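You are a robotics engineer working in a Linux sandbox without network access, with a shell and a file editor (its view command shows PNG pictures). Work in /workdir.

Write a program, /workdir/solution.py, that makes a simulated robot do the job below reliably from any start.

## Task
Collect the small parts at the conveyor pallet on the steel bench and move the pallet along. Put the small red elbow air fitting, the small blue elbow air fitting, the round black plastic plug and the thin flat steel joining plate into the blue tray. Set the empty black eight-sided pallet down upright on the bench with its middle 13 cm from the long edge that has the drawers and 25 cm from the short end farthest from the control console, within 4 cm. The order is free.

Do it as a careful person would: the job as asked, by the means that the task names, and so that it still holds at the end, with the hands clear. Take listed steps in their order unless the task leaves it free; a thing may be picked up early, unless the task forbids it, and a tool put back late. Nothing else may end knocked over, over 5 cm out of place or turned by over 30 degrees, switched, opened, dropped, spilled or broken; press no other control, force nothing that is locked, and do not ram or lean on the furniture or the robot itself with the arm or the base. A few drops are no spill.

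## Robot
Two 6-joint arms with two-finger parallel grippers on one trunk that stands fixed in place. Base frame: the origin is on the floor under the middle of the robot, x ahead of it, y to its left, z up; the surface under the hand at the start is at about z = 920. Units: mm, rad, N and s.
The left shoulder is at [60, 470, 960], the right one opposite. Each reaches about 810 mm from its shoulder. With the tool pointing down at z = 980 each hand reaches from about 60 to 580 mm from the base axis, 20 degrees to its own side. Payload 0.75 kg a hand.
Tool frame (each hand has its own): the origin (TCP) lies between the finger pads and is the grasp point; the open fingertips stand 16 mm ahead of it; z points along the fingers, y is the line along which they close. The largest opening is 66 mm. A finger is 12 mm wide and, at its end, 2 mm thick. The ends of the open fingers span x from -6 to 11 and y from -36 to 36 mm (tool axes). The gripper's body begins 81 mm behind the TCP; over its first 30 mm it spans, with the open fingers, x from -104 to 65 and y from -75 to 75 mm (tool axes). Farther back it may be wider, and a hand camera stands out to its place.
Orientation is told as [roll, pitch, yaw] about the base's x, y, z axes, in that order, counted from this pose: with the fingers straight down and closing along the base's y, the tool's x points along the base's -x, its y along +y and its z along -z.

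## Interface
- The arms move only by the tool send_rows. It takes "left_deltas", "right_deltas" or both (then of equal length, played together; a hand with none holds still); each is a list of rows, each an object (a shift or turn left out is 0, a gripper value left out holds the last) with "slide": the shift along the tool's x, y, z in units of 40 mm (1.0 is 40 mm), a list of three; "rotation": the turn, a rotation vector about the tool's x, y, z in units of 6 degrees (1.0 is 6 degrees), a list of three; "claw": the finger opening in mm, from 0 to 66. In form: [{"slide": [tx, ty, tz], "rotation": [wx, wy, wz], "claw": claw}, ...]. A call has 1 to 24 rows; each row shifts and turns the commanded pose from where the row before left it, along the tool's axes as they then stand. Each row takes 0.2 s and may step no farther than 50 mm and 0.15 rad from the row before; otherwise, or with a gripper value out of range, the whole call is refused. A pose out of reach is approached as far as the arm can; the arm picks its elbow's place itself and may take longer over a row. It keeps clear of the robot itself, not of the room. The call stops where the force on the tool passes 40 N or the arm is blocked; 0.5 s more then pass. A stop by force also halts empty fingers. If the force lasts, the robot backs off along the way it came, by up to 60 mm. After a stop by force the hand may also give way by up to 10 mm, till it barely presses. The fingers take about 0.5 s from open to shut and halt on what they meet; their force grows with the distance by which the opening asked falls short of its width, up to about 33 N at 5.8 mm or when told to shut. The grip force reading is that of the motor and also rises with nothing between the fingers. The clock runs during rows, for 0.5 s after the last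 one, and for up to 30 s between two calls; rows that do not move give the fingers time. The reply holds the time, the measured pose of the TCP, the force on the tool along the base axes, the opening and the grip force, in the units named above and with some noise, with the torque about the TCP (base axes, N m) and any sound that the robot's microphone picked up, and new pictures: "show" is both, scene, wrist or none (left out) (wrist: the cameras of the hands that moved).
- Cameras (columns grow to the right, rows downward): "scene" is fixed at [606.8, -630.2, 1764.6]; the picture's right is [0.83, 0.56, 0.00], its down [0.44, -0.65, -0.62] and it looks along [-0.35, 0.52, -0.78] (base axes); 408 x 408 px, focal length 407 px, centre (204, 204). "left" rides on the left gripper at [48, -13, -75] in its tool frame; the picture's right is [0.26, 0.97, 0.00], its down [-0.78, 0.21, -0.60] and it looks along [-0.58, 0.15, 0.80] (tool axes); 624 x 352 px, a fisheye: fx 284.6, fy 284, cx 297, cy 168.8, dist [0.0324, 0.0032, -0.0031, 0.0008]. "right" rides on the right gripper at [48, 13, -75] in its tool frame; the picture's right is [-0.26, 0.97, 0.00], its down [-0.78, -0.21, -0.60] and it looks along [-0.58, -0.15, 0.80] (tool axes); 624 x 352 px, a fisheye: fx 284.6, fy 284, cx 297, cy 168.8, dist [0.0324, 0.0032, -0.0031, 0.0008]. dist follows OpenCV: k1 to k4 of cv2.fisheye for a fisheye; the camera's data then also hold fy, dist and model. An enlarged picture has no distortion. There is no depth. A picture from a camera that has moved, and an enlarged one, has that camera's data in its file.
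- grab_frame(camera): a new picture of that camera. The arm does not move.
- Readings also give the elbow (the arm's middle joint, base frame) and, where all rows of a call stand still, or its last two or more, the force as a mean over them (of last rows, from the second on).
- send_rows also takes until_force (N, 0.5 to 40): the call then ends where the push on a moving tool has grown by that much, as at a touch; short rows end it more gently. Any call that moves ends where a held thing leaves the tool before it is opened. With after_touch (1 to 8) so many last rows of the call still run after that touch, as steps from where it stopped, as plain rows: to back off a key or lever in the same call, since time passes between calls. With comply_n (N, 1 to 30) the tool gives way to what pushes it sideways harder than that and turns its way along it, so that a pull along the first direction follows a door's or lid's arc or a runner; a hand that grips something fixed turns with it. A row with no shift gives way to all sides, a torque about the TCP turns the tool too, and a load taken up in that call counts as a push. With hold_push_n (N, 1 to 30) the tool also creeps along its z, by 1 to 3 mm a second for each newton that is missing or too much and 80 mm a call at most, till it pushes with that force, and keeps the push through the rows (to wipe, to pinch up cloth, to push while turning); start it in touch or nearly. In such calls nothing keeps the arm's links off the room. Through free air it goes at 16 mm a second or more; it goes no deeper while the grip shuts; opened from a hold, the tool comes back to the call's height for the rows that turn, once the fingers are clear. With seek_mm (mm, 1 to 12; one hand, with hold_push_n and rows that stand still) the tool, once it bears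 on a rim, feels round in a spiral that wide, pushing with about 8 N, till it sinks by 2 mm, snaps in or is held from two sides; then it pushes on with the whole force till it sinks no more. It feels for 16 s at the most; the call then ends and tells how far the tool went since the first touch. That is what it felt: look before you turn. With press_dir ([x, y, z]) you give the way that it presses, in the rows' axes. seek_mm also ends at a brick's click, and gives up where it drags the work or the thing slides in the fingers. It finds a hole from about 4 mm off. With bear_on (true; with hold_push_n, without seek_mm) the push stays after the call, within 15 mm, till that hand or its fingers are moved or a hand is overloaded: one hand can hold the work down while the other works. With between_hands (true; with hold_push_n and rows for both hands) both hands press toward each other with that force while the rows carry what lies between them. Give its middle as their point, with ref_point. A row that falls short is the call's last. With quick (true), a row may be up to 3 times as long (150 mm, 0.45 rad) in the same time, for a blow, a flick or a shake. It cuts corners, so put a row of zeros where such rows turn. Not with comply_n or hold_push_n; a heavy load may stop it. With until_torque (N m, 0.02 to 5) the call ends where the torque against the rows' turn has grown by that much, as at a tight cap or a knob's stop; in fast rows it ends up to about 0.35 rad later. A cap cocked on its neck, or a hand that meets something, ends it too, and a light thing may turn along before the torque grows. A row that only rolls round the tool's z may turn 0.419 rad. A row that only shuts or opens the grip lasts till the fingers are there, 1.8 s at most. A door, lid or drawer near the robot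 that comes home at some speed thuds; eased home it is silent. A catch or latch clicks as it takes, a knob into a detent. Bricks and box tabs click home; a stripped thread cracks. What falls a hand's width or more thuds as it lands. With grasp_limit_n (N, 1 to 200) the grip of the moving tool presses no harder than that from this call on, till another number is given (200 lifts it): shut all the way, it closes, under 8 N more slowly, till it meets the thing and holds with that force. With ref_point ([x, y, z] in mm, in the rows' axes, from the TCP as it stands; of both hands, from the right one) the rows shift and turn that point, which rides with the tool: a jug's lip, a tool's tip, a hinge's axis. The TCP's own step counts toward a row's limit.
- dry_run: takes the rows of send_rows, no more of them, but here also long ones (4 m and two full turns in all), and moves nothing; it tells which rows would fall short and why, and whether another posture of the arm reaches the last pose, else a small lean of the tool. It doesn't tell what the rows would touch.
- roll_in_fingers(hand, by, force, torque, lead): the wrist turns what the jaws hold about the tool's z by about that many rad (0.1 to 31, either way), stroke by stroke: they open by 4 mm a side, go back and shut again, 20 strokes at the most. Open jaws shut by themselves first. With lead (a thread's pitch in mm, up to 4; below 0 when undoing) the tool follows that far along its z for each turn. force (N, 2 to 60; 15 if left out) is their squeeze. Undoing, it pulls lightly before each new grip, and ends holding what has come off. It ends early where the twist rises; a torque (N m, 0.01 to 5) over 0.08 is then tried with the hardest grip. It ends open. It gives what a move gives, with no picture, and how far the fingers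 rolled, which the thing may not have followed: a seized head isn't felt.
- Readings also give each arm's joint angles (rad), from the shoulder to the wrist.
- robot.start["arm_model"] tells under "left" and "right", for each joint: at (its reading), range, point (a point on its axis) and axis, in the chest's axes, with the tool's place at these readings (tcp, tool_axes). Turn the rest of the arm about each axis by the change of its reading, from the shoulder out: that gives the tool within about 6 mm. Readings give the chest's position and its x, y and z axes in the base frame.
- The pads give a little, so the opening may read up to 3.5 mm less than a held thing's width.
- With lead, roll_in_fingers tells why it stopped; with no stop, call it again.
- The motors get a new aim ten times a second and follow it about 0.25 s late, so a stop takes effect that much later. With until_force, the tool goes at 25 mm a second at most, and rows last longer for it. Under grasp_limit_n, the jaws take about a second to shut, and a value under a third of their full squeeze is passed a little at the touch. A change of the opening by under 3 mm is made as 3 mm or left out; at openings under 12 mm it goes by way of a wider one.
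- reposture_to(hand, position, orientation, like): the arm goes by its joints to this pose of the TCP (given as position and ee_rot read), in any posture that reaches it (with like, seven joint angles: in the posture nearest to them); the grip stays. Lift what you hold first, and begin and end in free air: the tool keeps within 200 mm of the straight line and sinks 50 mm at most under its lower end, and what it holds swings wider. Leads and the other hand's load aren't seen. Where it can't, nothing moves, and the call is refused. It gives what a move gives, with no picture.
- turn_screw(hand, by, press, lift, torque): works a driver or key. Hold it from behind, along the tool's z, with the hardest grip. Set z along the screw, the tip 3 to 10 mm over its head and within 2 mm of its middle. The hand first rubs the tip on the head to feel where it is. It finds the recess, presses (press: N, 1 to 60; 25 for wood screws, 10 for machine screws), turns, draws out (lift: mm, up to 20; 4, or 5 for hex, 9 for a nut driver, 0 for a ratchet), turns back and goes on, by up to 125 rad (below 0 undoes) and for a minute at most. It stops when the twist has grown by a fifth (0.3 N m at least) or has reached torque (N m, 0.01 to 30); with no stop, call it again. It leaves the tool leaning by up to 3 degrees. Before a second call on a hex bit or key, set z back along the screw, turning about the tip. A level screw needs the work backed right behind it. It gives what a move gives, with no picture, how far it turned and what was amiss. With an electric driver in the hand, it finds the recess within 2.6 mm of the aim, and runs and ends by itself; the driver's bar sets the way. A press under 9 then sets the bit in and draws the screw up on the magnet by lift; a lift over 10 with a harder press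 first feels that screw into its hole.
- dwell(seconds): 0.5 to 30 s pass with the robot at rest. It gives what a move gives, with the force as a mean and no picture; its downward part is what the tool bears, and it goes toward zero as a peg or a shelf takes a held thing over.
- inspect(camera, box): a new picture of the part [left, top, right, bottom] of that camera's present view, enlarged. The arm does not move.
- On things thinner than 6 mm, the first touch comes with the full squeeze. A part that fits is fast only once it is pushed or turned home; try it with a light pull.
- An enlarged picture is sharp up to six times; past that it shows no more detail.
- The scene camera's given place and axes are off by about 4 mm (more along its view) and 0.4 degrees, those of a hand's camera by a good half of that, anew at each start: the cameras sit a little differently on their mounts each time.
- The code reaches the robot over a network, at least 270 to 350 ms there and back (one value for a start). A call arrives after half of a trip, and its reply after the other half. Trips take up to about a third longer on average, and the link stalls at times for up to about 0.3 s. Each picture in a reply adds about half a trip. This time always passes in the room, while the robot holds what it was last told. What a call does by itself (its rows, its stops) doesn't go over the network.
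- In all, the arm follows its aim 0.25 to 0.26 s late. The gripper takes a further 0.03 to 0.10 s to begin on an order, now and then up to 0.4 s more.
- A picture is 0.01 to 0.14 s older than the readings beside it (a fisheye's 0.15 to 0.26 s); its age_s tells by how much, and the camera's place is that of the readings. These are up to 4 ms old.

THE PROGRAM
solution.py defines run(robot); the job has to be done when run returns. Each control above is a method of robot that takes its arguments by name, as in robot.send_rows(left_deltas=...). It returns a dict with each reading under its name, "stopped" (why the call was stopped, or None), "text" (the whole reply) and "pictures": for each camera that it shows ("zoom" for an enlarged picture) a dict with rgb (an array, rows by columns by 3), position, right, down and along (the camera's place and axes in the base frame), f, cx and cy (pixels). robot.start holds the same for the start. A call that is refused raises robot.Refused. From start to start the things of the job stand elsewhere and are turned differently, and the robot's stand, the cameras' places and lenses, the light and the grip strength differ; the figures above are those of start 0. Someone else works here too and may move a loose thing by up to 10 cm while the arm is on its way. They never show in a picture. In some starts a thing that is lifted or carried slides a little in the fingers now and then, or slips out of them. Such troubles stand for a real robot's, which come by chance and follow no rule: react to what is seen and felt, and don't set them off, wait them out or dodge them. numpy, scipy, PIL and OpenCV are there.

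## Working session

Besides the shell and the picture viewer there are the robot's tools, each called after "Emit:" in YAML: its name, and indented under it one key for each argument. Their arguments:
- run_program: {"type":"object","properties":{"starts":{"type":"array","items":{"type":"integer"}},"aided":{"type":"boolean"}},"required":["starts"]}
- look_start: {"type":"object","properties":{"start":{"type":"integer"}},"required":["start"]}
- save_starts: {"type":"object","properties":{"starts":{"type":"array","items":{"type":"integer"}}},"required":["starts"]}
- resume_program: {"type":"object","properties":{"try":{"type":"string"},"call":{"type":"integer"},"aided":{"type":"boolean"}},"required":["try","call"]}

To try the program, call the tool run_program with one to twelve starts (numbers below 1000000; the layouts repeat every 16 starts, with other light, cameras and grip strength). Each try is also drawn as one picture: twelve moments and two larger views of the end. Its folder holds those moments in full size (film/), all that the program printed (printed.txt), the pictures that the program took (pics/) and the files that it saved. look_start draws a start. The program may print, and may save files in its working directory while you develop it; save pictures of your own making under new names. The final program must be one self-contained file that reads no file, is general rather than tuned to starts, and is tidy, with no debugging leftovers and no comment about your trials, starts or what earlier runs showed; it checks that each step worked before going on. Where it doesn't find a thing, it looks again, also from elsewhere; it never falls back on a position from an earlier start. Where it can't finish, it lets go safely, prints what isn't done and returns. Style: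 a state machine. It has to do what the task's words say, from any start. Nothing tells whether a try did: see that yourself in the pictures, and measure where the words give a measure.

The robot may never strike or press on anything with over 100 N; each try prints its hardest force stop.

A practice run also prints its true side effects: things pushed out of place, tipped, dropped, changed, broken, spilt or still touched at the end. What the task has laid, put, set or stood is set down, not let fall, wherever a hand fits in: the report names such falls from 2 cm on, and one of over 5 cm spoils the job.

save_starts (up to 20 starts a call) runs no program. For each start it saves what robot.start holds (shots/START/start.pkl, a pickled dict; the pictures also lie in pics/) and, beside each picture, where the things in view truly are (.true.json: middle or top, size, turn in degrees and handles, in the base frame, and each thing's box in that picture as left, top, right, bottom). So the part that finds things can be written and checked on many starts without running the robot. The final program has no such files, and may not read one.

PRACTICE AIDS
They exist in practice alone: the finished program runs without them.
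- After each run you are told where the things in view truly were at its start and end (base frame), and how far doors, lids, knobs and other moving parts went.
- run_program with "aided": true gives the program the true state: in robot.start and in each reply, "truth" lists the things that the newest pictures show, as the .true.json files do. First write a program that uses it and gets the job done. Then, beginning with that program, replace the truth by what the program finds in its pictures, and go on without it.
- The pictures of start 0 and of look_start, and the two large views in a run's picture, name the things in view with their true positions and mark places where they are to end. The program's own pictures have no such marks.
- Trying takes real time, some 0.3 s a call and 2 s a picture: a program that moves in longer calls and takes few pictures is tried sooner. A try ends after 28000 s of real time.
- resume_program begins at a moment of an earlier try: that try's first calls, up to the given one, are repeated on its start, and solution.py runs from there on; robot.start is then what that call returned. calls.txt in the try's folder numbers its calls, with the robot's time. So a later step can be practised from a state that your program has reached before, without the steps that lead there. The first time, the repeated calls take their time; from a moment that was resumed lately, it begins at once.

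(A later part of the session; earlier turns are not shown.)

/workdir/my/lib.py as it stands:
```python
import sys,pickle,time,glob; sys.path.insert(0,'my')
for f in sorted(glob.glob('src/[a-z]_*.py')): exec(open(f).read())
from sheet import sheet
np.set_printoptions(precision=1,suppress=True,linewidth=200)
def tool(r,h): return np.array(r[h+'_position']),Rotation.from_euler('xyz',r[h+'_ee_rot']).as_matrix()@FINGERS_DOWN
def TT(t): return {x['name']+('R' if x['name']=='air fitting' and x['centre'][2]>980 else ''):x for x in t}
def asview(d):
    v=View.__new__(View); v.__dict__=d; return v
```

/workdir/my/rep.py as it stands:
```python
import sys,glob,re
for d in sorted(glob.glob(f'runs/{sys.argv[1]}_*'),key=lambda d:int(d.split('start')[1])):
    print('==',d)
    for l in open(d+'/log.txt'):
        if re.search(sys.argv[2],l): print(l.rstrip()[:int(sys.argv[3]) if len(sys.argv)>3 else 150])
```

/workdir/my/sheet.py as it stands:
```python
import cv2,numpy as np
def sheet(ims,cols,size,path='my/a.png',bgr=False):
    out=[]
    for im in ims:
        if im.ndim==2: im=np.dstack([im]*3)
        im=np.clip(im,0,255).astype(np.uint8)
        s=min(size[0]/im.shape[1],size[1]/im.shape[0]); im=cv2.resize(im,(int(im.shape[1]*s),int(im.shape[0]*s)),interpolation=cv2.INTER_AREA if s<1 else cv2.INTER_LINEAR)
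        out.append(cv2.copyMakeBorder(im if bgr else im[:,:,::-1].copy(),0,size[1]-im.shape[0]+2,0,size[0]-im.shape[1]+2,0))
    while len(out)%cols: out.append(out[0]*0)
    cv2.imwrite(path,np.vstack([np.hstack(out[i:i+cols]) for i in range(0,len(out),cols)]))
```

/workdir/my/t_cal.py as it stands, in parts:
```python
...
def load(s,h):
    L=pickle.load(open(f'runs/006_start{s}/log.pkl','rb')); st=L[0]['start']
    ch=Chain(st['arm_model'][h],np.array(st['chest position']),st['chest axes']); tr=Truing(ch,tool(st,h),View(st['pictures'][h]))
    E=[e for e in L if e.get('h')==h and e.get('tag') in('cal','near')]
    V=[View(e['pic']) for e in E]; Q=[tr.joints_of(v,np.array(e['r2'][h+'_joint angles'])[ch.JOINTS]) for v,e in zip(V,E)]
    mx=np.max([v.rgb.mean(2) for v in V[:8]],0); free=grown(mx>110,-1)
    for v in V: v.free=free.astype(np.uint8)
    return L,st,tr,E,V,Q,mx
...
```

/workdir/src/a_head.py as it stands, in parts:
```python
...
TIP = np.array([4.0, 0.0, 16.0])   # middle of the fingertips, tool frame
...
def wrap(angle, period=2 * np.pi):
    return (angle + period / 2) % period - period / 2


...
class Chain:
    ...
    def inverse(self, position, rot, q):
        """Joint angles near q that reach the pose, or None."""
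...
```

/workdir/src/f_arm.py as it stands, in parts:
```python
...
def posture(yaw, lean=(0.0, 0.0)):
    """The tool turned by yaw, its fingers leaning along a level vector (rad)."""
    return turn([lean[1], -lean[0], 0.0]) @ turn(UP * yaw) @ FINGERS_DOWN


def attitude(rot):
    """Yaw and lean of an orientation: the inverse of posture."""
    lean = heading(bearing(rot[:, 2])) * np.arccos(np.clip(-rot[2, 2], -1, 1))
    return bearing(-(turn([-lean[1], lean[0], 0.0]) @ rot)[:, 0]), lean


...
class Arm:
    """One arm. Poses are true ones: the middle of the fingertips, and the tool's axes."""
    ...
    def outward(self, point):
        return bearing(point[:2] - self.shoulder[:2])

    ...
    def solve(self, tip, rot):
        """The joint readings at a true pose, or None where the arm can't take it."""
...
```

Emit:
run_program:
  starts: [2,3,4,5,7,9,10,11,12,13,14,15]
  aided: true

```text
start 2: the program ran to its end; ended at 182 s after 110 calls; force stops 0; side effects: none; picture: runs/009_start2/film.png
truly, at the start (base frame, mm): air fitting middle [359.0, 162.0, 991.0], turned -17.0 degrees; hub tray middle [405.0, -90.0, 931.0], turned 180.0 degrees; air fitting middle [398.0, -310.0, 927.0], turned -50.0 degrees; plastic plug middle [271.0, -246.0, 923.0], turned -45.0 degrees; joining plate middle [307.0, -335.0, 921.0], turned -88.0 degrees; conveyor pallet middle [361.0, 164.0, 952.0], turned -17.0 degrees; bench front strip top [375.0, -450.0, 920.0], turned 180.0 degrees; fittings drawer middle [398.0, -230.0, 783.0], slid to 0.0 (shut 0.0, open 320.0); tools drawer middle [398.0, 250.0, 783.0], slid to 0.0 (shut 0.0, open 320.0)
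truly, at the end (base frame, mm): air fitting middle [359.0, 162.0, 991.0], turned -17.0 degrees; hub tray middle [405.0, -90.0, 931.0], turned 180.0 degrees; air fitting middle [398.0, -310.0, 927.0], turned -50.0 degrees; plastic plug middle [271.0, -246.0, 923.0], turned -45.0 degrees; joining plate middle [307.0, -335.0, 921.0], turned -88.0 degrees; conveyor pallet middle [361.0, 164.0, 952.0], turned -17.0 degrees; bench front strip top [375.0, -450.0, 920.0], turned 180.0 degrees; stop button middle [546.0, -634.0, 1001.0], slid to -0.0 (shut 0.0, open 4.0); start button middle [546.0, -572.0, 1001.0], slid to -0.0 (shut 0.0, open 4.0); jog button middle [546.0, -695.0, 1001.0], slid to -0.0 (shut 0.0, open 4.0); reset button middle [546.0, -757.0, 1001.0], slid to -0.0 (shut 0.0, open 4.0); push button middle [546.0, -818.0, 1001.0], slid to -0.0 (shut 0.0, open 4.0); mode switch middle [616.0, -657.0, 1005.0], turned to 0.0 degrees (shut 0.0, open 90.0); speed switch middle [616.0, -580.0, 1005.0], turned to 0.0 degrees (shut 0.0, open 90.0); gate switch middle [616.0, -734.0, 1005.0], turned to 0.0 degrees (shut 0.0, open 90.0); sponge middle [570.0, -475.0, 936.0]
truly, parts that move: fittings drawer slides from 0 (shut) to 320 (open) mm: 0 at the start, 0 to 0 on the way, 0 at the end; tools drawer slides from 0 (shut) to 320 (open) mm: 0 at the start, 0 to 0 on the way, 0 at the end; stop button slides from 0 (shut) to 4 (open) mm: -0 at the start, -0 to -0 on the way, -0 at the end; jog button slides from 0 (shut) to 4 (open) mm: -0 at the start, -0 to -0 on the way, -0 at the end; start button slides from 0 (shut) to 4 (open) mm: -0 at the start, -0 to -0 on the way, -0 at the end; reset button slides from 0 (shut) to 4 (open) mm: -0 at the start, -0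 to -0 on the way, -0 at the end; push button slides from 0 (shut) to 4 (open) mm: -0 at the start, -0 to -0 on the way, -0 at the end; mode switch turns from 0 (shut) to 90 (open) degrees: 0 at the start, 0 to 0 on the way, 0 at the end
locate_tray: the left arm does not reach [ 388.  208. 1070.]
locate_tray: the left arm does not reach [ 387.  206. 1070.]
locate_tray: the left arm does not reach [ 387.  206. 1070.]
locate_tray: the left arm does not reach [ 387.  206. 1070.]
locate_tray: the left arm does not reach [ 387.  207. 1070.]
locate_tray: the left arm does not reach [ 387.  206. 1070.]
Not done: the plastic plug, the joining plate, the blue fitting, the red fitting, the pallet
calls 110 t 182 cpu 2

start 3: the program ran to its end; ended at 612 s after 388 calls; force stops 0; side effects: none; picture: runs/009_start3/film.png
truly, at the start (base frame, mm): air fitting middle [427.0, 101.0, 991.0], turned -20.0 degrees; hub tray middle [455.0, -140.0, 931.0], turned 180.0 degrees; air fitting middle [471.0, -385.0, 927.0], turned 141.0 degrees; plastic plug middle [397.0, -426.0, 923.0], turned 58.0 degrees; joining plate middle [328.0, -398.0, 921.0], turned 0.0 degrees; conveyor pallet middle [429.0, 103.0, 952.0], turned -20.0 degrees; bench front strip top [425.0, -500.0, 920.0], turned 180.0 degrees; fittings drawer middle [448.0, -280.0, 783.0], slid to 0.0 (shut 0.0, open 320.0)
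truly, at the end (base frame, mm): air fitting middle [432.0, -87.0, 931.0], turned -54.0 degrees; hub tray middle [455.0, -140.0, 931.0], turned 180.0 degrees; air fitting middle [477.0, -196.0, 931.0], turned 124.0 degrees; plastic plug middle [393.0, -181.0, 927.0], turned 87.0 degrees; joining plate middle [350.0, -100.0, 925.0], turned -37.0 degrees; conveyor pallet middle [433.0, 249.0, 952.0], turned -20.0 degrees; bench front strip top [425.0, -500.0, 920.0], turned 180.0 degrees; reset button middle [596.0, -807.0, 1001.0], slid to -0.0 (shut 0.0, open 4.0)
truly, parts that move: fittings drawer slides from 0 (shut) to 320 (open) mm: 0 at the start, 0 to 0 on the way, 0 at the end; jog button slides from 0 (shut) to 4 (open) mm: -0 at the start, -0 to -0 on the way, -0 at the end; reset button slides from 0 (shut) to 4 (open) mm: -0 at the start, -0 to -0 on the way, -0 at the end; speed switch turns from 0 (shut) to 90 (open) degrees: 0 at the start, 0 to 0 on the way, 0 at the end; start button slides from 0 (shut) to 4 (open) mm: -0 at the start, -0 to -0 on the way, -0 at the end; stop button slides from 0 (shut) to 4 (open) mm: -0 at the start, -0 to -0 on the way, -0 at the end; mode switch turns from 0 (shut) to 90 (open) degrees: 0 at the start, 0 to 0 on the way, 0 at the end; tools drawer slides from 0 (shut) to 320 (open) mm: 0 at the start, 0 to 0 on the way, 0 at the end
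All parts are in the tray and the pallet is in place.
calls 388 t 612 cpu 74

start 4: the program ran to its end; ended at 189 s after 114 calls; force stops 0; side effects: none; picture: runs/009_start4/film.png
truly, at the start (base frame, mm): air fitting middle [378.0, 132.0, 991.0], turned -151.0 degrees; hub tray middle [405.0, -140.0, 931.0], turned 180.0 degrees; air fitting middle [378.0, -431.0, 927.0], turned 148.0 degrees; plastic plug middle [276.0, -361.0, 923.0], turned 102.0 degrees; joining plate middle [415.0, -364.0, 921.0], turned -91.0 degrees; conveyor pallet middle [378.0, 129.0, 952.0], turned -151.0 degrees; bench front strip top [375.0, -500.0, 920.0], turned 180.0 degrees; fittings drawer middle [398.0, -280.0, 783.0], slid to 0.0 (shut 0.0, open 320.0); sponge middle [570.0, -525.0, 936.0]; start button middle [546.0, -622.0, 1001.0], slid to -0.0 (shut 0.0, open 4.0)
truly, at the end (base frame, mm): air fitting middle [378.0, 132.0, 991.0], turned -151.0 degrees; hub tray middle [405.0, -140.0, 931.0], turned 180.0 degrees; air fitting middle [378.0, -431.0, 927.0], turned 148.0 degrees; plastic plug middle [276.0, -361.0, 923.0], turned 102.0 degrees; joining plate middle [415.0, -364.0, 921.0], turned -91.0 degrees; conveyor pallet middle [378.0, 129.0, 952.0], turned -151.0 degrees; bench front strip top [375.0, -500.0, 920.0], turned 180.0 degrees; start button middle [546.0, -622.0, 1001.0], slid to -0.0 (shut 0.0, open 4.0); stop button middle [546.0, -684.0, 1001.0], slid to -0.0 (shut 0.0, open 4.0); jog button middle [546.0, -745.0, 1001.0], slid to -0.0 (shut 0.0, open 4.0); reset button middle [546.0, -807.0, 1001.0], slid to -0.0 (shut 0.0, open 4.0); speed switch middle [616.0, -630.0, 1005.0], turned to 0.0 degrees (shut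 0.0, open 90.0); push button middle [546.0, -868.0, 1001.0], slid to -0.0 (shut 0.0, open 4.0); mode switch middle [616.0, -707.0, 1005.0], turned to 0.0 degrees (shut 0.0, open 90.0); sponge middle [570.0, -525.0, 936.0]; gate switch middle [616.0, -784.0, 1005.0], turned to 0.0 degrees (shut 0.0, open 90.0)
truly, parts that move: fittings drawer slides from 0 (shut) to 320 (open) mm: 0 at the start, 0 to 0 on the way, 0 at the end; start button slides from 0 (shut) to 4 (open) mm: -0 at the start, -0 to -0 on the way, -0 at the end; stop button slides from 0 (shut) to 4 (open) mm: -0 at the start, -0 to -0 on the way, -0 at the end; jog button slides from 0 (shut) to 4 (open) mm: -0 at the start, -0 to -0 on the way, -0 at the end; reset button slides from 0 (shut) to 4 (open) mm: -0 at the start, -0 to -0 on the way, -0 at the end; mode switch turns from 0 (shut) to 90 (open) degrees: 0 at the start, 0 to 0 on the way, 0 at the end; gate switch turns from 0 (shut) to 90 (open) degrees: 0 at the start, 0 to 0 on the way, 0 at the end; speed switch turns from 0 (shut) to 90 (open) degrees: 0 at the start, 0 to 0 on the way, 0 at the end
locate_tray: the left arm does not reach [ 381.  198. 1070.]
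locate_tray: the left arm does not reach [ 379.  197. 1070.]
locate_tray: the left arm does not reach [ 379.  197. 1070.]
locate_tray: the left arm does not reach [ 379.  197. 1070.]
locate_tray: the left arm does not reach [ 379.  197. 1070.]
locate_tray: the left arm does not reach [ 379.  197. 1070.]
Not done: the plastic plug, the joining plate, the blue fitting, the red fitting, the pallet
calls 114 t 188 cpu 2

start 5: the program ran to its end; ended at 182 s after 112 calls; force stops 0; side effects: none; picture: runs/009_start5/film.png
truly, at the start (base frame, mm): air fitting middle [411.0, 142.0, 991.0], turned -23.0 degrees; hub tray middle [405.0, -90.0, 931.0], turned -180.0 degrees; air fitting middle [366.0, -245.0, 927.0], turned -82.0 degrees; plastic plug middle [339.0, -366.0, 923.0], turned 73.0 degrees; joining plate middle [368.0, -316.0, 921.0], turned -134.0 degrees; conveyor pallet middle [413.0, 144.0, 952.0], turned -23.0 degrees; bench front strip top [375.0, -450.0, 920.0], turned -180.0 degrees; fittings drawer middle [398.0, -230.0, 783.0], slid to 0.0 (shut 0.0, open 320.0); sponge middle [570.0, -475.0, 936.0]; tools drawer middle [398.0, 250.0, 783.0], slid to 0.0 (shut 0.0, open 320.0)
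truly, at the end (base frame, mm): air fitting middle [411.0, 142.0, 991.0], turned -23.0 degrees; hub tray middle [405.0, -90.0, 931.0], turned -180.0 degrees; air fitting middle [366.0, -245.0, 927.0], turned -82.0 degrees; plastic plug middle [339.0, -366.0, 923.0], turned 73.0 degrees; joining plate middle [368.0, -316.0, 921.0], turned -134.0 degrees; conveyor pallet middle [413.0, 144.0, 952.0], turned -23.0 degrees; bench front strip top [375.0, -450.0, 920.0], turned -180.0 degrees; stop button middle [546.0, -633.0, 1001.0], slid to -0.0 (shut 0.0, open 4.0); jog button middle [546.0, -695.0, 1001.0], slid to -0.0 (shut 0.0, open 4.0); start button middle [546.0, -572.0, 1001.0], slid to -0.0 (shut 0.0, open 4.0); reset button middle [546.0, -757.0, 1001.0], slid to -0.0 (shut 0.0, open 4.0); push button middle [546.0, -818.0, 1001.0], slid to -0.0 (shut 0.0, open 4.0); mode switch middle [617.0, -656.0, 1005.0], turned to 0.0 degrees (shut 0.0, open 90.0); speed switch middle [617.0, -579.0, 1005.0], turned to 0.0 degrees (shut 0.0, open 90.0); gate switch middle [617.0, -733.0, 1005.0], turned to 0.0 degrees (shut 0.0, open 90.0); sponge middle [570.0, -475.0, 936.0]
truly, parts that move: fittings drawer slides from 0 (shut) to 320 (open) mm: 0 at the start, 0 to 0 on the way, 0 at the end; tools drawer slides from 0 (shut) to 320 (open) mm: 0 at the start, 0 to 0 on the way, 0 at the end; stop button slides from 0 (shut) to 4 (open) mm: -0 at the start, -0 to -0 on the way, -0 at the end; jog button slides from 0 (shut) to 4 (open) mm: -0 at the start, -0 to -0 on the way, -0 at the end; start button slides from 0 (shut) to 4 (open) mm: -0 at the start, -0 to -0 on the way, -0 at the end; mode switch turns from 0 (shut) to 90 (open) degrees: 0 at the start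, 0 to 0 on the way, 0 at the end; gate switch turns from 0 (shut) to 90 (open) degrees: 0 at the start, 0 to 0 on the way, 0 at the end; speed switch turns from 0 (shut) to 90 (open) degrees: 0 at the start, 0 to 0 on the way, 0 at the end
locate_tray: the left arm does not reach [ 388.  207. 1070.]
locate_tray: the left arm does not reach [ 389.  209. 1070.]
locate_tray: the left arm does not reach [ 389.  209. 1070.]
locate_tray: the left arm does not reach [ 389.  209. 1070.]
locate_tray: the left arm does not reach [ 389.  209. 1070.]
locate_tray: the left arm does not reach [ 389.  209. 1070.]
Not done: the plastic plug, the joining plate, the blue fitting, the red fitting, the pallet
calls 112 t 181 cpu 2

start 7: the program ran to its end; ended at 221 s after 138 calls; force stops 0; side effects: none; picture: runs/009_start7/film.png
truly, at the start (base frame, mm): air fitting middle [449.0, 229.0, 991.0], turned 121.0 degrees; hub tray middle [379.0, -82.0, 931.0], turned -178.0 degrees; air fitting middle [472.0, -261.0, 927.0], turned 164.0 degrees; plastic plug middle [393.0, -299.0, 923.0], turned -18.0 degrees; joining plate middle [440.0, -344.0, 921.0], turned 116.0 degrees; conveyor pallet middle [446.0, 229.0, 952.0], turned 121.0 degrees; bench front strip top [375.0, -450.0, 920.0], turned 180.0 degrees; fittings drawer middle [398.0, -230.0, 783.0], slid to 0.0 (shut 0.0, open 320.0); tools drawer middle [398.0, 250.0, 783.0], slid to 0.0 (shut 0.0, open 320.0); sponge middle [570.0, -475.0, 936.0]
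truly, at the end (base frame, mm): air fitting middle [449.0, 229.0, 991.0], turned 121.0 degrees; hub tray middle [379.0, -82.0, 931.0], turned -178.0 degrees; air fitting middle [472.0, -261.0, 927.0], turned 164.0 degrees; plastic plug middle [393.0, -299.0, 923.0], turned -18.0 degrees; joining plate middle [440.0, -344.0, 921.0], turned 116.0 degrees; conveyor pallet middle [446.0, 229.0, 952.0], turned 121.0 degrees; bench front strip top [375.0, -450.0, 920.0], turned 180.0 degrees; stop button middle [546.0, -634.0, 1001.0], slid to -0.0 (shut 0.0, open 4.0); jog button middle [546.0, -695.0, 1001.0], slid to -0.0 (shut 0.0, open 4.0); start button middle [546.0, -572.0, 1001.0], slid to -0.0 (shut 0.0, open 4.0); reset button middle [546.0, -757.0, 1001.0], slid to -0.0 (shut 0.0, open 4.0); push button middle [546.0, -818.0, 1001.0], slid to -0.0 (shut 0.0, open 4.0); mode switch middle [616.0, -657.0, 1005.0], turned to 0.0 degrees (shut 0.0, open 90.0); speed switch middle [616.0, -580.0, 1005.0], turned to 0.0 degrees (shut 0.0, open 90.0); gate switch middle [616.0, -734.0, 1005.0], turned to 0.0 degrees (shut 0.0, open 90.0); sponge middle [570.0, -475.0, 936.0]
truly, parts that move: fittings drawer slides from 0 (shut) to 320 (open) mm: 0 at the start, 0 to 0 on the way, 0 at the end; tools drawer slides from 0 (shut) to 320 (open) mm: 0 at the start, 0 to 0 on the way, 0 at the end; stop button slides from 0 (shut) to 4 (open) mm: -0 at the start, -0 to -0 on the way, -0 at the end; jog button slides from 0 (shut) to 4 (open) mm: -0 at the start, -0 to -0 on the way, -0 at the end; start button slides from 0 (shut) to 4 (open) mm: -0 at the start, -0 to -0 on the way, -0 at the end; reset button slides from 0 (shut) to 4 (open) mm: -0 at the start, -0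 to -0 on the way, -0 at the end; push button slides from 0 (shut) to 4 (open) mm: -0 at the start, -0 to -0 on the way, -0 at the end; mode switch turns from 0 (shut) to 90 (open) degrees: 0 at the start, 0 to 0 on the way, 0 at the end
locate_tray: the left arm does not reach [ 385.  204. 1070.]
locate_tray: the left arm does not reach [ 382.  200. 1070.]
locate_tray: the left arm does not reach [ 382.  200. 1070.]
locate_tray: the left arm does not reach [ 382.  200. 1070.]
locate_tray: the left arm does not reach [ 382.  200. 1070.]
locate_tray: the left arm does not reach [ 382.  200. 1070.]
Not done: the plastic plug, the joining plate, the blue fitting, the red fitting, the pallet
calls 138 t 221 cpu 3

start 9: the program ran to its end; ended at 672 s after 435 calls; force stops 0; side effects: none; picture: runs/009_start9/film.png
truly, at the start (base frame, mm): air fitting middle [406.0, 190.0, 991.0], turned -111.0 degrees; hub tray middle [405.0, -90.0, 931.0], turned 180.0 degrees; air fitting middle [463.0, -309.0, 927.0], turned 12.0 degrees; plastic plug middle [274.0, -333.0, 923.0], turned 104.0 degrees; joining plate middle [385.0, -360.0, 921.0], turned 117.0 degrees; conveyor pallet middle [408.0, 188.0, 952.0], turned -111.0 degrees; bench front strip top [375.0, -450.0, 920.0], turned 180.0 degrees; fittings drawer middle [398.0, -230.0, 783.0], slid to 0.0 (shut 0.0, open 320.0); tools drawer middle [398.0, 250.0, 783.0], slid to 0.0 (shut 0.0, open 320.0); sponge middle [570.0, -475.0, 936.0]
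truly, at the end (base frame, mm): air fitting middle [356.0, -24.0, 931.0], turned -140.0 degrees; hub tray middle [404.0, -89.0, 931.0], turned 180.0 degrees; air fitting middle [298.0, -51.0, 931.0], turned -30.0 degrees; plastic plug middle [323.0, -133.0, 927.0], turned 120.0 degrees; joining plate middle [389.0, -134.0, 925.0], turned 135.0 degrees; conveyor pallet middle [385.0, 299.0, 952.0], turned -111.0 degrees; bench front strip top [375.0, -450.0, 920.0], turned 180.0 degrees; push button middle [546.0, -818.0, 1001.0], slid to -0.0 (shut 0.0, open 4.0); mode switch middle [616.0, -657.0, 1005.0], turned to 0.0 degrees (shut 0.0, open 90.0); speed switch middle [616.0, -580.0, 1005.0], turned to 0.0 degrees (shut 0.0, open 90.0)
truly, parts that move: fittings drawer slides from 0 (shut) to 320 (open) mm: 0 at the start, 0 to 0 on the way, 0 at the end; tools drawer slides from 0 (shut) to 320 (open) mm: 0 at the start, 0 to 0 on the way, 0 at the end; stop button slides from 0 (shut) to 4 (open) mm: -0 at the start, -0 to -0 on the way, -0 at the end; start button slides from 0 (shut) to 4 (open) mm: -0 at the start, -0 to -0 on the way, -0 at the end; mode switch turns from 0 (shut) to 90 (open) degrees: 0 at the start, 0 to 0 on the way, 0 at the end; gate switch turns from 0 (shut) to 90 (open) degrees: 0 at the start, 0 to 0 on the way, 0 at the end; speed switch turns from 0 (shut) to 90 (open) degrees: 0 at the start, 0 to 0 on the way, 0 at the end; jog button slides from 0 (shut) to 4 (open) mm: -0 at the start, -0 to -0 on the way, -0 at the end
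carry: it slipped out of the fingers
All parts are in the tray and the pallet is in place.
calls 435 t 672 cpu 84

start 10: the program ran to its end; ended at 603 s after 391 calls; force stops 0; side effects: none; picture: runs/009_start10/film.png
truly, at the start (base frame, mm): air fitting middle [424.0, 228.0, 991.0], turned -110.0 degrees; hub tray middle [405.0, -90.0, 931.0], turned 180.0 degrees; air fitting middle [345.0, -326.0, 927.0], turned -48.0 degrees; plastic plug middle [398.0, -308.0, 923.0], turned -133.0 degrees; joining plate middle [290.0, -272.0, 921.0], turned 156.0 degrees; conveyor pallet middle [426.0, 226.0, 952.0], turned -110.0 degrees; bench front strip top [375.0, -450.0, 920.0], turned 180.0 degrees; fittings drawer middle [398.0, -230.0, 783.0], slid to 0.0 (shut 0.0, open 320.0); tools drawer middle [398.0, 250.0, 783.0], slid to 0.0 (shut 0.0, open 320.0)
truly, at the end (base frame, mm): air fitting middle [380.0, -26.0, 931.0], turned -142.0 degrees; hub tray middle [404.0, -90.0, 931.0], turned -180.0 degrees; air fitting middle [320.0, -75.0, 931.0], turned -34.0 degrees; plastic plug middle [384.0, -135.0, 927.0], turned -111.0 degrees; joining plate middle [296.0, -148.0, 925.0], turned 143.0 degrees; conveyor pallet middle [383.0, 299.0, 952.0], turned -114.0 degrees; bench front strip top [375.0, -450.0, 920.0], turned 180.0 degrees; push button middle [546.0, -818.0, 1001.0], slid to -0.0 (shut 0.0, open 4.0); mode switch middle [616.0, -657.0, 1005.0], turned to 0.0 degrees (shut 0.0, open 90.0)
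truly, parts that move: fittings drawer slides from 0 (shut) to 320 (open) mm: 0 at the start, 0 to 0 on the way, 0 at the end; tools drawer slides from 0 (shut) to 320 (open) mm: 0 at the start, 0 to 0 on the way, 0 at the end; start button slides from 0 (shut) to 4 (open) mm: -0 at the start, -0 to -0 on the way, -0 at the end; speed switch turns from 0 (shut) to 90 (open) degrees: 0 at the start, 0 to 0 on the way, 0 at the end; stop button slides from 0 (shut) to 4 (open) mm: -0 at the start, -0 to -0 on the way, -0 at the end; jog button slides from 0 (shut) to 4 (open) mm: -0 at the start, -0 to -0 on the way, -0 at the end; reset button slides from 0 (shut) to 4 (open) mm: -0 at the start, -0 to -0 on the way, -0 at the end; push button slides from 0 (shut) to 4 (open) mm: -0 at the start, -0 to -0 on the way, -0 at the end
All parts are in the tray and the pallet is in place.
calls 391 t 603 cpu 80

start 11: the program ran to its end; ended at 193 s after 115 calls; force stops 0; side effects: none; picture: runs/009_start11/film.png
truly, at the start (base frame, mm): air fitting middle [480.0, 203.0, 991.0], turned -44.0 degrees; hub tray middle [405.0, -90.0, 931.0], turned 180.0 degrees; air fitting middle [436.0, -336.0, 927.0], turned -26.0 degrees; plastic plug middle [378.0, -271.0, 923.0], turned 20.0 degrees; joining plate middle [342.0, -342.0, 921.0], turned -109.0 degrees; conveyor pallet middle [483.0, 204.0, 952.0], turned -44.0 degrees; bench front strip top [375.0, -450.0, 920.0], turned 180.0 degrees; fittings drawer middle [398.0, -230.0, 783.0], slid to 0.0 (shut 0.0, open 320.0); tools drawer middle [398.0, 250.0, 783.0], slid to 0.0 (shut 0.0, open 320.0)
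truly, at the end (base frame, mm): air fitting middle [480.0, 203.0, 991.0], turned -44.0 degrees; hub tray middle [405.0, -90.0, 931.0], turned 180.0 degrees; air fitting middle [436.0, -336.0, 927.0], turned -26.0 degrees; plastic plug middle [378.0, -271.0, 923.0], turned 20.0 degrees; joining plate middle [342.0, -342.0, 921.0], turned -109.0 degrees; conveyor pallet middle [483.0, 204.0, 952.0], turned -44.0 degrees; bench front strip top [375.0, -450.0, 920.0], turned 180.0 degrees; stop button middle [546.0, -634.0, 1001.0], slid to -0.0 (shut 0.0, open 4.0); jog button middle [546.0, -695.0, 1001.0], slid to -0.0 (shut 0.0, open 4.0); start button middle [546.0, -572.0, 1001.0], slid to -0.0 (shut 0.0, open 4.0); reset button middle [546.0, -757.0, 1001.0], slid to -0.0 (shut 0.0, open 4.0); push button middle [546.0, -818.0, 1001.0], slid to -0.0 (shut 0.0, open 4.0); mode switch middle [616.0, -657.0, 1005.0], turned to 0.0 degrees (shut 0.0, open 90.0); speed switch middle [616.0, -580.0, 1005.0], turned to 0.0 degrees (shut 0.0, open 90.0); gate switch middle [616.0, -734.0, 1005.0], turned to 0.0 degrees (shut 0.0, open 90.0); sponge middle [570.0, -475.0, 936.0]
truly, parts that move: fittings drawer slides from 0 (shut) to 320 (open) mm: 0 at the start, 0 to 0 on the way, 0 at the end; tools drawer slides from 0 (shut) to 320 (open) mm: 0 at the start, 0 to 0 on the way, 0 at the end; start button slides from 0 (shut) to 4 (open) mm: -0 at the start, -0 to -0 on the way, -0 at the end; speed switch turns from 0 (shut) to 90 (open) degrees: 0 at the start, 0 to 0 on the way, 0 at the end; stop button slides from 0 (shut) to 4 (open) mm: -0 at the start, -0 to -0 on the way, -0 at the end; mode switch turns from 0 (shut) to 90 (open) degrees: 0 at the start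, 0 to 0 on the way, 0 at the end; jog button slides from 0 (shut) to 4 (open) mm: -0 at the start, -0 to -0 on the way, -0 at the end; reset button slides from 0 (shut) to 4 (open) mm: -0 at the start, -0 to -0 on the way, -0 at the end
locate_tray: the left arm does not reach [ 388.  207. 1070.]
locate_tray: the left arm does not reach [ 386.  205. 1070.]
locate_tray: the left arm does not reach [ 386.  205. 1070.]
locate_tray: the left arm does not reach [ 386.  205. 1070.]
locate_tray: the left arm does not reach [ 386.  205. 1070.]
locate_tray: the left arm does not reach [ 386.  205. 1070.]
Not done: the plastic plug, the joining plate, the blue fitting, the red fitting, the pallet
calls 115 t 193 cpu 2

start 12: the program ran to its end; ended at 707 s after 463 calls; force stops 0; side effects: none; picture: runs/009_start12/film.png
truly, at the start (base frame, mm): air fitting middle [527.0, 153.0, 991.0], turned -11.0 degrees; hub tray middle [505.0, -90.0, 931.0], turned 180.0 degrees; air fitting middle [562.0, -394.0, 927.0], turned -122.0 degrees; plastic plug middle [523.0, -307.0, 923.0], turned -39.0 degrees; joining plate middle [448.0, -368.0, 921.0], turned -135.0 degrees; conveyor pallet middle [529.0, 155.0, 952.0], turned -11.0 degrees; bench front strip top [475.0, -450.0, 920.0], turned 180.0 degrees; fittings drawer middle [498.0, -230.0, 783.0], slid to 0.0 (shut 0.0, open 320.0)
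truly, at the end (base frame, mm): air fitting middle [438.0, -30.0, 931.0], turned -53.0 degrees; hub tray middle [505.0, -90.0, 931.0], turned 180.0 degrees; air fitting middle [483.0, -151.0, 931.0], turned -52.0 degrees; plastic plug middle [401.0, -152.0, 927.0], turned -20.0 degrees; joining plate middle [398.0, -90.0, 925.0], turned -42.0 degrees; conveyor pallet middle [480.0, 299.0, 952.0], turned -11.0 degrees; bench front strip top [475.0, -450.0, 920.0], turned 180.0 degrees
truly, parts that move: fittings drawer slides from 0 (shut) to 320 (open) mm: 0 at the start, 0 to 0 on the way, 0 at the end; jog button slides from 0 (shut) to 4 (open) mm: -0 at the start, -0 to -0 on the way, -0 at the end; reset button slides from 0 (shut) to 4 (open) mm: -0 at the start, -0 to -0 on the way, -0 at the end; start button slides from 0 (shut) to 4 (open) mm: -0 at the start, -0 to -0 on the way, -0 at the end; stop button slides from 0 (shut) to 4 (open) mm: -0 at the start, -0 to -0 on the way, -0 at the end; speed switch turns from 0 (shut) to 90 (open) degrees: 0 at the start, 0 to 0 on the way, 0 at the end; mode switch turns from 0 (shut) to 90 (open) degrees: 0 at the start, 0 to 0 on the way, 0 at the end; tools drawer slides from 0 (shut) to 320 (open) mm: 0 at the start, 0 to 0 on the way, 0 at the end
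grip: the fingers came down on something beside the pallet
grip: the fingers came down on something beside the pallet
All parts are in the tray and the pallet is in place.
calls 463 t 707 cpu 90

start 13: the program ran to its end; ended at 205 s after 124 calls; force stops 0; side effects: none; picture: runs/009_start13/film.png
truly, at the start (base frame, mm): air fitting middle [421.0, 207.0, 991.0], turned 148.0 degrees; hub tray middle [405.0, -90.0, 931.0], turned 180.0 degrees; air fitting middle [498.0, -293.0, 927.0], turned 129.0 degrees; plastic plug middle [365.0, -265.0, 923.0], turned 158.0 degrees; joining plate middle [342.0, -363.0, 921.0], turned 94.0 degrees; conveyor pallet middle [418.0, 206.0, 952.0], turned 148.0 degrees; bench front strip top [375.0, -450.0, 920.0], turned 180.0 degrees; fittings drawer middle [398.0, -230.0, 783.0], slid to 0.0 (shut 0.0, open 320.0); tools drawer middle [398.0, 250.0, 783.0], slid to 0.0 (shut 0.0, open 320.0)
truly, at the end (base frame, mm): air fitting middle [421.0, 207.0, 991.0], turned 148.0 degrees; hub tray middle [405.0, -90.0, 931.0], turned 180.0 degrees; air fitting middle [498.0, -293.0, 927.0], turned 129.0 degrees; plastic plug middle [365.0, -265.0, 923.0], turned 158.0 degrees; joining plate middle [342.0, -363.0, 921.0], turned 94.0 degrees; conveyor pallet middle [418.0, 206.0, 952.0], turned 148.0 degrees; bench front strip top [375.0, -450.0, 920.0], turned 180.0 degrees; stop button middle [546.0, -634.0, 1001.0], slid to -0.0 (shut 0.0, open 4.0); start button middle [546.0, -572.0, 1001.0], slid to -0.0 (shut 0.0, open 4.0); jog button middle [546.0, -695.0, 1001.0], slid to -0.0 (shut 0.0, open 4.0); reset button middle [546.0, -757.0, 1001.0], slid to -0.0 (shut 0.0, open 4.0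); push button middle [546.0, -818.0, 1001.0], slid to -0.0 (shut 0.0, open 4.0); mode switch middle [616.0, -657.0, 1005.0], turned to 0.0 degrees (shut 0.0, open 90.0); speed switch middle [616.0, -580.0, 1005.0], turned to 0.0 degrees (shut 0.0, open 90.0); gate switch middle [616.0, -734.0, 1005.0], turned to 0.0 degrees (shut 0.0, open 90.0); sponge middle [570.0, -475.0, 936.0]
truly, parts that move: fittings drawer slides from 0 (shut) to 320 (open) mm: 0 at the start, 0 to 0 on the way, 0 at the end; tools drawer slides from 0 (shut) to 320 (open) mm: 0 at the start, 0 to 0 on the way, 0 at the end; stop button slides from 0 (shut) to 4 (open) mm: -0 at the start, -0 to -0 on the way, -0 at the end; jog button slides from 0 (shut) to 4 (open) mm: -0 at the start, -0 to -0 on the way, -0 at the end; start button slides from 0 (shut) to 4 (open) mm: -0 at the start, -0 to -0 on the way, -0 at the end; mode switch turns from 0 (shut) to 90 (open) degrees: 0 at the start, 0 to 0 on the way, 0 at the end; gate switch turns from 0 (shut) to 90 (open) degrees: 0 at the start, 0 to 0 on the way, 0 at the end; speed switch turns from 0 (shut) to 90 (open) degrees: 0 at the start, 0 to 0 on the way, 0 at the end
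locate_tray: the left arm does not reach [ 389.  208. 1070.]
locate_tray: the left arm does not reach [ 388.  208. 1070.]
locate_tray: the left arm does not reach [ 389.  208. 1070.]
locate_tray: the left arm does not reach [ 389.  209. 1070.]
locate_tray: the left arm does not reach [ 388.  208. 1070.]
locate_tray: the left arm does not reach [ 389.  208. 1070.]
Not done: the plastic plug, the joining plate, the blue fitting, the red fitting, the pallet
calls 124 t 204 cpu 3

start 14: the program ran to its end; ended at 664 s after 423 calls; force stops 0; side effects: none; picture: runs/009_start14/film.png
truly, at the start (base frame, mm): air fitting middle [510.0, 211.0, 991.0], turned -65.0 degrees; hub tray middle [488.0, -73.0, 931.0], turned -91.0 degrees; air fitting middle [543.0, -306.0, 927.0], turned 100.0 degrees; plastic plug middle [315.0, -200.0, 923.0], turned 61.0 degrees; joining plate middle [391.0, -284.0, 921.0], turned 39.0 degrees; conveyor pallet middle [513.0, 211.0, 952.0], turned -65.0 degrees; bench front strip top [425.0, -400.0, 920.0], turned 180.0 degrees; fittings drawer middle [448.0, -180.0, 783.0], slid to 0.0 (shut 0.0, open 320.0)
truly, at the end (base frame, mm): air fitting middle [460.0, 40.0, 931.0], turned -137.0 degrees; hub tray middle [488.0, -73.0, 931.0], turned -91.0 degrees; air fitting middle [525.0, -177.0, 931.0], turned 124.0 degrees; plastic plug middle [438.0, -186.0, 927.0], turned 50.0 degrees; joining plate middle [430.0, -112.0, 925.0], turned 136.0 degrees; conveyor pallet middle [433.0, 345.0, 952.0], turned -66.0 degrees; bench front strip top [425.0, -400.0, 920.0], turned 180.0 degrees; jog button middle [596.0, -645.0, 1001.0], slid to -0.0 (shut 0.0, open 4.0); push button middle [596.0, -768.0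, 1001.0], slid to -0.0 (shut 0.0, open 4.0)
truly, parts that move: fittings drawer slides from 0 (shut) to 320 (open) mm: 0 at the start, 0 to 0 on the way, 0 at the end; jog button slides from 0 (shut) to 4 (open) mm: -0 at the start, -0 to -0 on the way, -0 at the end; stop button slides from 0 (shut) to 4 (open) mm: -0 at the start, -0 to -0 on the way, -0 at the end; reset button slides from 0 (shut) to 4 (open) mm: -0 at the start, -0 to -0 on the way, -0 at the end; push button slides from 0 (shut) to 4 (open) mm: -0 at the start, -0 to -0 on the way, -0 at the end; start button slides from 0 (shut) to 4 (open) mm: -0 at the start, -0 to -0 on the way, -0 at the end; speed switch turns from 0 (shut) to 90 (open) degrees: 0 at the start, 0 to 0 on the way, 0 at the end; mode switch turns from 0 (shut) to 90 (open) degrees: 0 at the start, 0 to 0 on the way, 0 at the end
grip: the fingers came down on something beside the red fitting
All parts are in the tray and the pallet is in place.
calls 423 t 664 cpu 95

start 15: the program ran to its end; ended at 851 s after 536 calls; force stops 0; side effects: none; picture: runs/009_start15/film.png
truly, at the start (base frame, mm): air fitting middle [530.0, 236.0, 991.0], turned 67.0 degrees; hub tray middle [455.0, -40.0, 931.0], turned 180.0 degrees; air fitting middle [409.0, -300.0, 927.0], turned -60.0 degrees; plastic plug middle [324.0, -276.0, 923.0], turned 46.0 degrees; joining plate middle [417.0, -226.0, 921.0], turned 62.0 degrees; conveyor pallet middle [528.0, 239.0, 952.0], turned 67.0 degrees; bench front strip top [425.0, -400.0, 920.0], turned 180.0 degrees; fittings drawer middle [448.0, -180.0, 783.0], slid to 0.0 (shut 0.0, open 320.0)
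truly, at the end (base frame, mm): air fitting middle [418.0, 18.0, 931.0], turned 36.0 degrees; hub tray middle [455.0, -40.0, 931.0], turned 180.0 degrees; air fitting middle [333.0, -31.0, 931.0], turned -31.0 degrees; plastic plug middle [358.0, -109.0, 927.0], turned 61.0 degrees; joining plate middle [417.0, -107.0, 925.0], turned 136.0 degrees; conveyor pallet middle [431.0, 347.0, 952.0], turned 67.0 degrees; bench front strip top [425.0, -400.0, 920.0], turned 180.0 degrees; jog button middle [596.0, -645.0, 1001.0], slid to -0.0 (shut 0.0, open 4.0); stop button middle [596.0, -584.0, 1001.0], slid to -0.0 (shut 0.0, open 4.0); start button middle [596.0, -522.0, 1001.0], slid to -0.0 (shut 0.0, open 4.0)
truly, parts that move: fittings drawer slides from 0 (shut) to 320 (open) mm: 0 at the start, 0 to 0 on the way, 0 at the end; start button slides from 0 (shut) to 4 (open) mm: -0 at the start, -0 to -0 on the way, -0 at the end; speed switch turns from 0 (shut) to 90 (open) degrees: 0 at the start, 0 to 0 on the way, 0 at the end; stop button slides from 0 (shut) to 4 (open) mm: -0 at the start, -0 to -0 on the way, -0 at the end; mode switch turns from 0 (shut) to 90 (open) degrees: 0 at the start, 0 to 0 on the way, 0 at the end; tools drawer slides from 0 (shut) to 320 (open) mm: 0 at the start, 0 to 0 on the way, 0 at the end; jog button slides from 0 (shut) to 4 (open) mm: -0 at the start, -0 to -0 on the way, -0 at the end; reset button slides from 0 (shut) to 4 (open) mm: -0 at the start, -0 to -0 on the way, -0 at the end
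grip: the fingers came down on something beside the pallet
grip: the fingers came down on something beside the pallet
grip: the fingers came down on something beside the pallet
All parts are in the tray and the pallet is in place.
calls 536 t 850 cpu 117
```

```bash
cd /workdir; cat > my/t_ik.py <<'E'
exec(open('my/lib.py').read())
np.set_printoptions(precision=3)
class R: pass
r=R(); r.start=pickle.load(open('shots/2/start.pkl','rb'))
a=Arm(r,'left'); print(a.chain.limits, a.shoulder)
tip=np.array([388.,208,1070]); out=a.outward(tip); rot=posture(out-0.9)
print(out, attitude(rot), a.solve(tip,rot))
guess = [out, 0.3, 1.3, 0.0, 1.4, wrap(out - attitude(rot)[0])]
print(guess, a.chain.inverse(tip-rot@TIP,rot,guess))
E
python my/t_ik.py; python my/rep.py 009 'RAISED|fit' 260 | head -40
```

```text
[[-3.054  3.054]
 [-1.815  1.222]
 [ 0.035  3.107]
 [-3.054  3.054]
 [-1.833  2.199]
 [-3.054  3.054]] [ 60.188 470.076 960.   ]
-0.6744179491456461 (np.float64(-1.574417949145646), array([0., 0.])) None
[np.float64(-0.6744179491456461), 0.3, 1.3, 0.0, 1.4, np.float64(0.9000000000000004)] [ 0.682  0.228  1.185 -0.001  1.729  5.39 ]
== runs/009_start2
[36 57s] fit [402.7 -93.5  -0.1] [0.98, 0.96, 0.86, 1.0, 0.98, 0.98, 0.92, 1.0] [ 19.7  12.    0.  -66.7  15.2  44.5  -5.5   0.9   8.5   0.6   0.8  -0.   -3.6  -2.2   0.5   3.6]
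[47 77s] follow RAISED Trouble('the left arm does not reach [ 388.  208. 1070.]')
[47 77s] true_up RAISED Trouble('the left arm does not reach [ 388.  208. 1070.]')
[47 77s] locate_tray RAISED Trouble('the left arm does not reach [ 388.  208. 1070.]')
[59 97s] follow RAISED Trouble('the left arm does not reach [ 387.  206. 1070.]')
[59 97s] true_up RAISED Trouble('the left arm does not reach [ 387.  206. 1070.]')
[59 97s] locate_tray RAISED Trouble('the left arm does not reach [ 387.  206. 1070.]')
[71 116s] follow RAISED Trouble('the left arm does not reach [ 387.  206. 1070.]')
[71 116s] true_up RAISED Trouble('the left arm does not reach [ 387.  206. 1070.]')
[71 116s] locate_tray RAISED Trouble('the left arm does not reach [ 387.  206. 1070.]')
[83 136s] follow RAISED Trouble('the left arm does not reach [ 387.  206. 1070.]')
[83 136s] true_up RAISED Trouble('the left arm does not reach [ 387.  206. 1070.]')
[83 136s] locate_tray RAISED Trouble('the left arm does not reach [ 387.  206. 1070.]')
[95 155s] follow RAISED Trouble('the left arm does not reach [ 387.  207. 1070.]')
[95 155s] true_up RAISED Trouble('the left arm does not reach [ 387.  207. 1070.]')
[95 155s] locate_tray RAISED Trouble('the left arm does not reach [ 387.  207. 1070.]')
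[107 174s] follow RAISED Trouble('the left arm does not reach [ 387.  206. 1070.]')
[107 174s] true_up RAISED Trouble('the left arm does not reach [ 387.  206. 1070.]')
[107 174s] locate_tray RAISED Trouble('the left arm does not reach [ 387.  206. 1070.]')
== runs/009_start3
[37 58s] fit [ 449.9 -139.9   -0. ] [0.98, 0.98, 0.92, 0.99, 0.98, 0.48, 0.93, 0.96] [ 3.  11.3 -1.1 -7.9 25.3 71.5 -4.2 -0.7  7.1 -0.8  1.4  4.7 -1.1 -3.2  1.5  3.2]
[75 119s] fit [ 451.2 -141.6   -0.1] [0.98, 0.82, 0.98, 1.0, 0.92, 1.0, 0.91, 0.99] [  4.5  14.3  -1.8 -17.1  19.   60.2  -4.4  -0.7   7.3   3.7  -0.1  -0.8  -1.4   0.4  -1.5   3.3]
[95 138s] scan {'the plastic plug': [[400.0, -427.0]], 'the joining plate': [[330.0, -400.0]], 'the blue fitting': [[472.0, -386.0]], 'the red fitting': [[373.0, 176.0]], 'the pallet': [[428.0, 107.0]]}
[208 326s] matches the blue fitting [0.83]
[208 326s] spot the blue fitting [ 465.6 -385.4  142.     1. ] base 0.0 err [-5.4 -0.4]
[212 333s] matches the blue fitting [0.79]
[212 333s] spot the blue fitting [ 463.9 -386.1  142.     1. ] base 0.0 err [-7.1 -1.1]
[255 384s] matches the blue fitting [0.75, 0.22]
[255 384s] spot the blue fitting [ 474.  -193.6  120.     1. ] base 0.0 err [-3.   2.4]
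[262 401s] matches the red fitting [0.84]
[262 401s] spot the red fitting [424.4 102.4 342.    1. ] base 64 err [-2.6  1.4]
[266 413s] matches the red fitting [0.86]
[266 413s] spot the red fitting [422.7 101.2 340.    1. ] base 64 err [-4.3  0.2]
[308 477s] matches the red fitting [0.75]
[308 477s] spot the red fitting [429.1 -85.6 306.    1. ] base 0.0 err [-2.9  1.4]
[374 579s] matches the blue fitting [0.73, 0.22]
[374 579s] spot the blue fitting [ 481.  -205.9  302.    -1. ] base 0.0 err [ 4.  -9.9]
[380 588s] matches the red fitting [0.76]
[380 588s] spot the red fitting [428.9 -85.3 308.    1. ] base 0.0 err [-3.1  1.7]Traceback (most recent call last):
  File "/workdir/my/rep.py", line 5, in <module>
    if re.search(sys.argv[2],l): print(l.rstrip()[:int(sys.argv[3]) if len(sys.argv)>3 else 150])
                                 ~~~~~^^^^^^^^^^^^^^^^^^^^^^^^^^^^^^^^^^^^^^^^^^^^^^^^^^^^^^^^^^^
BrokenPipeError: [Errno 32] Broken pipe
```

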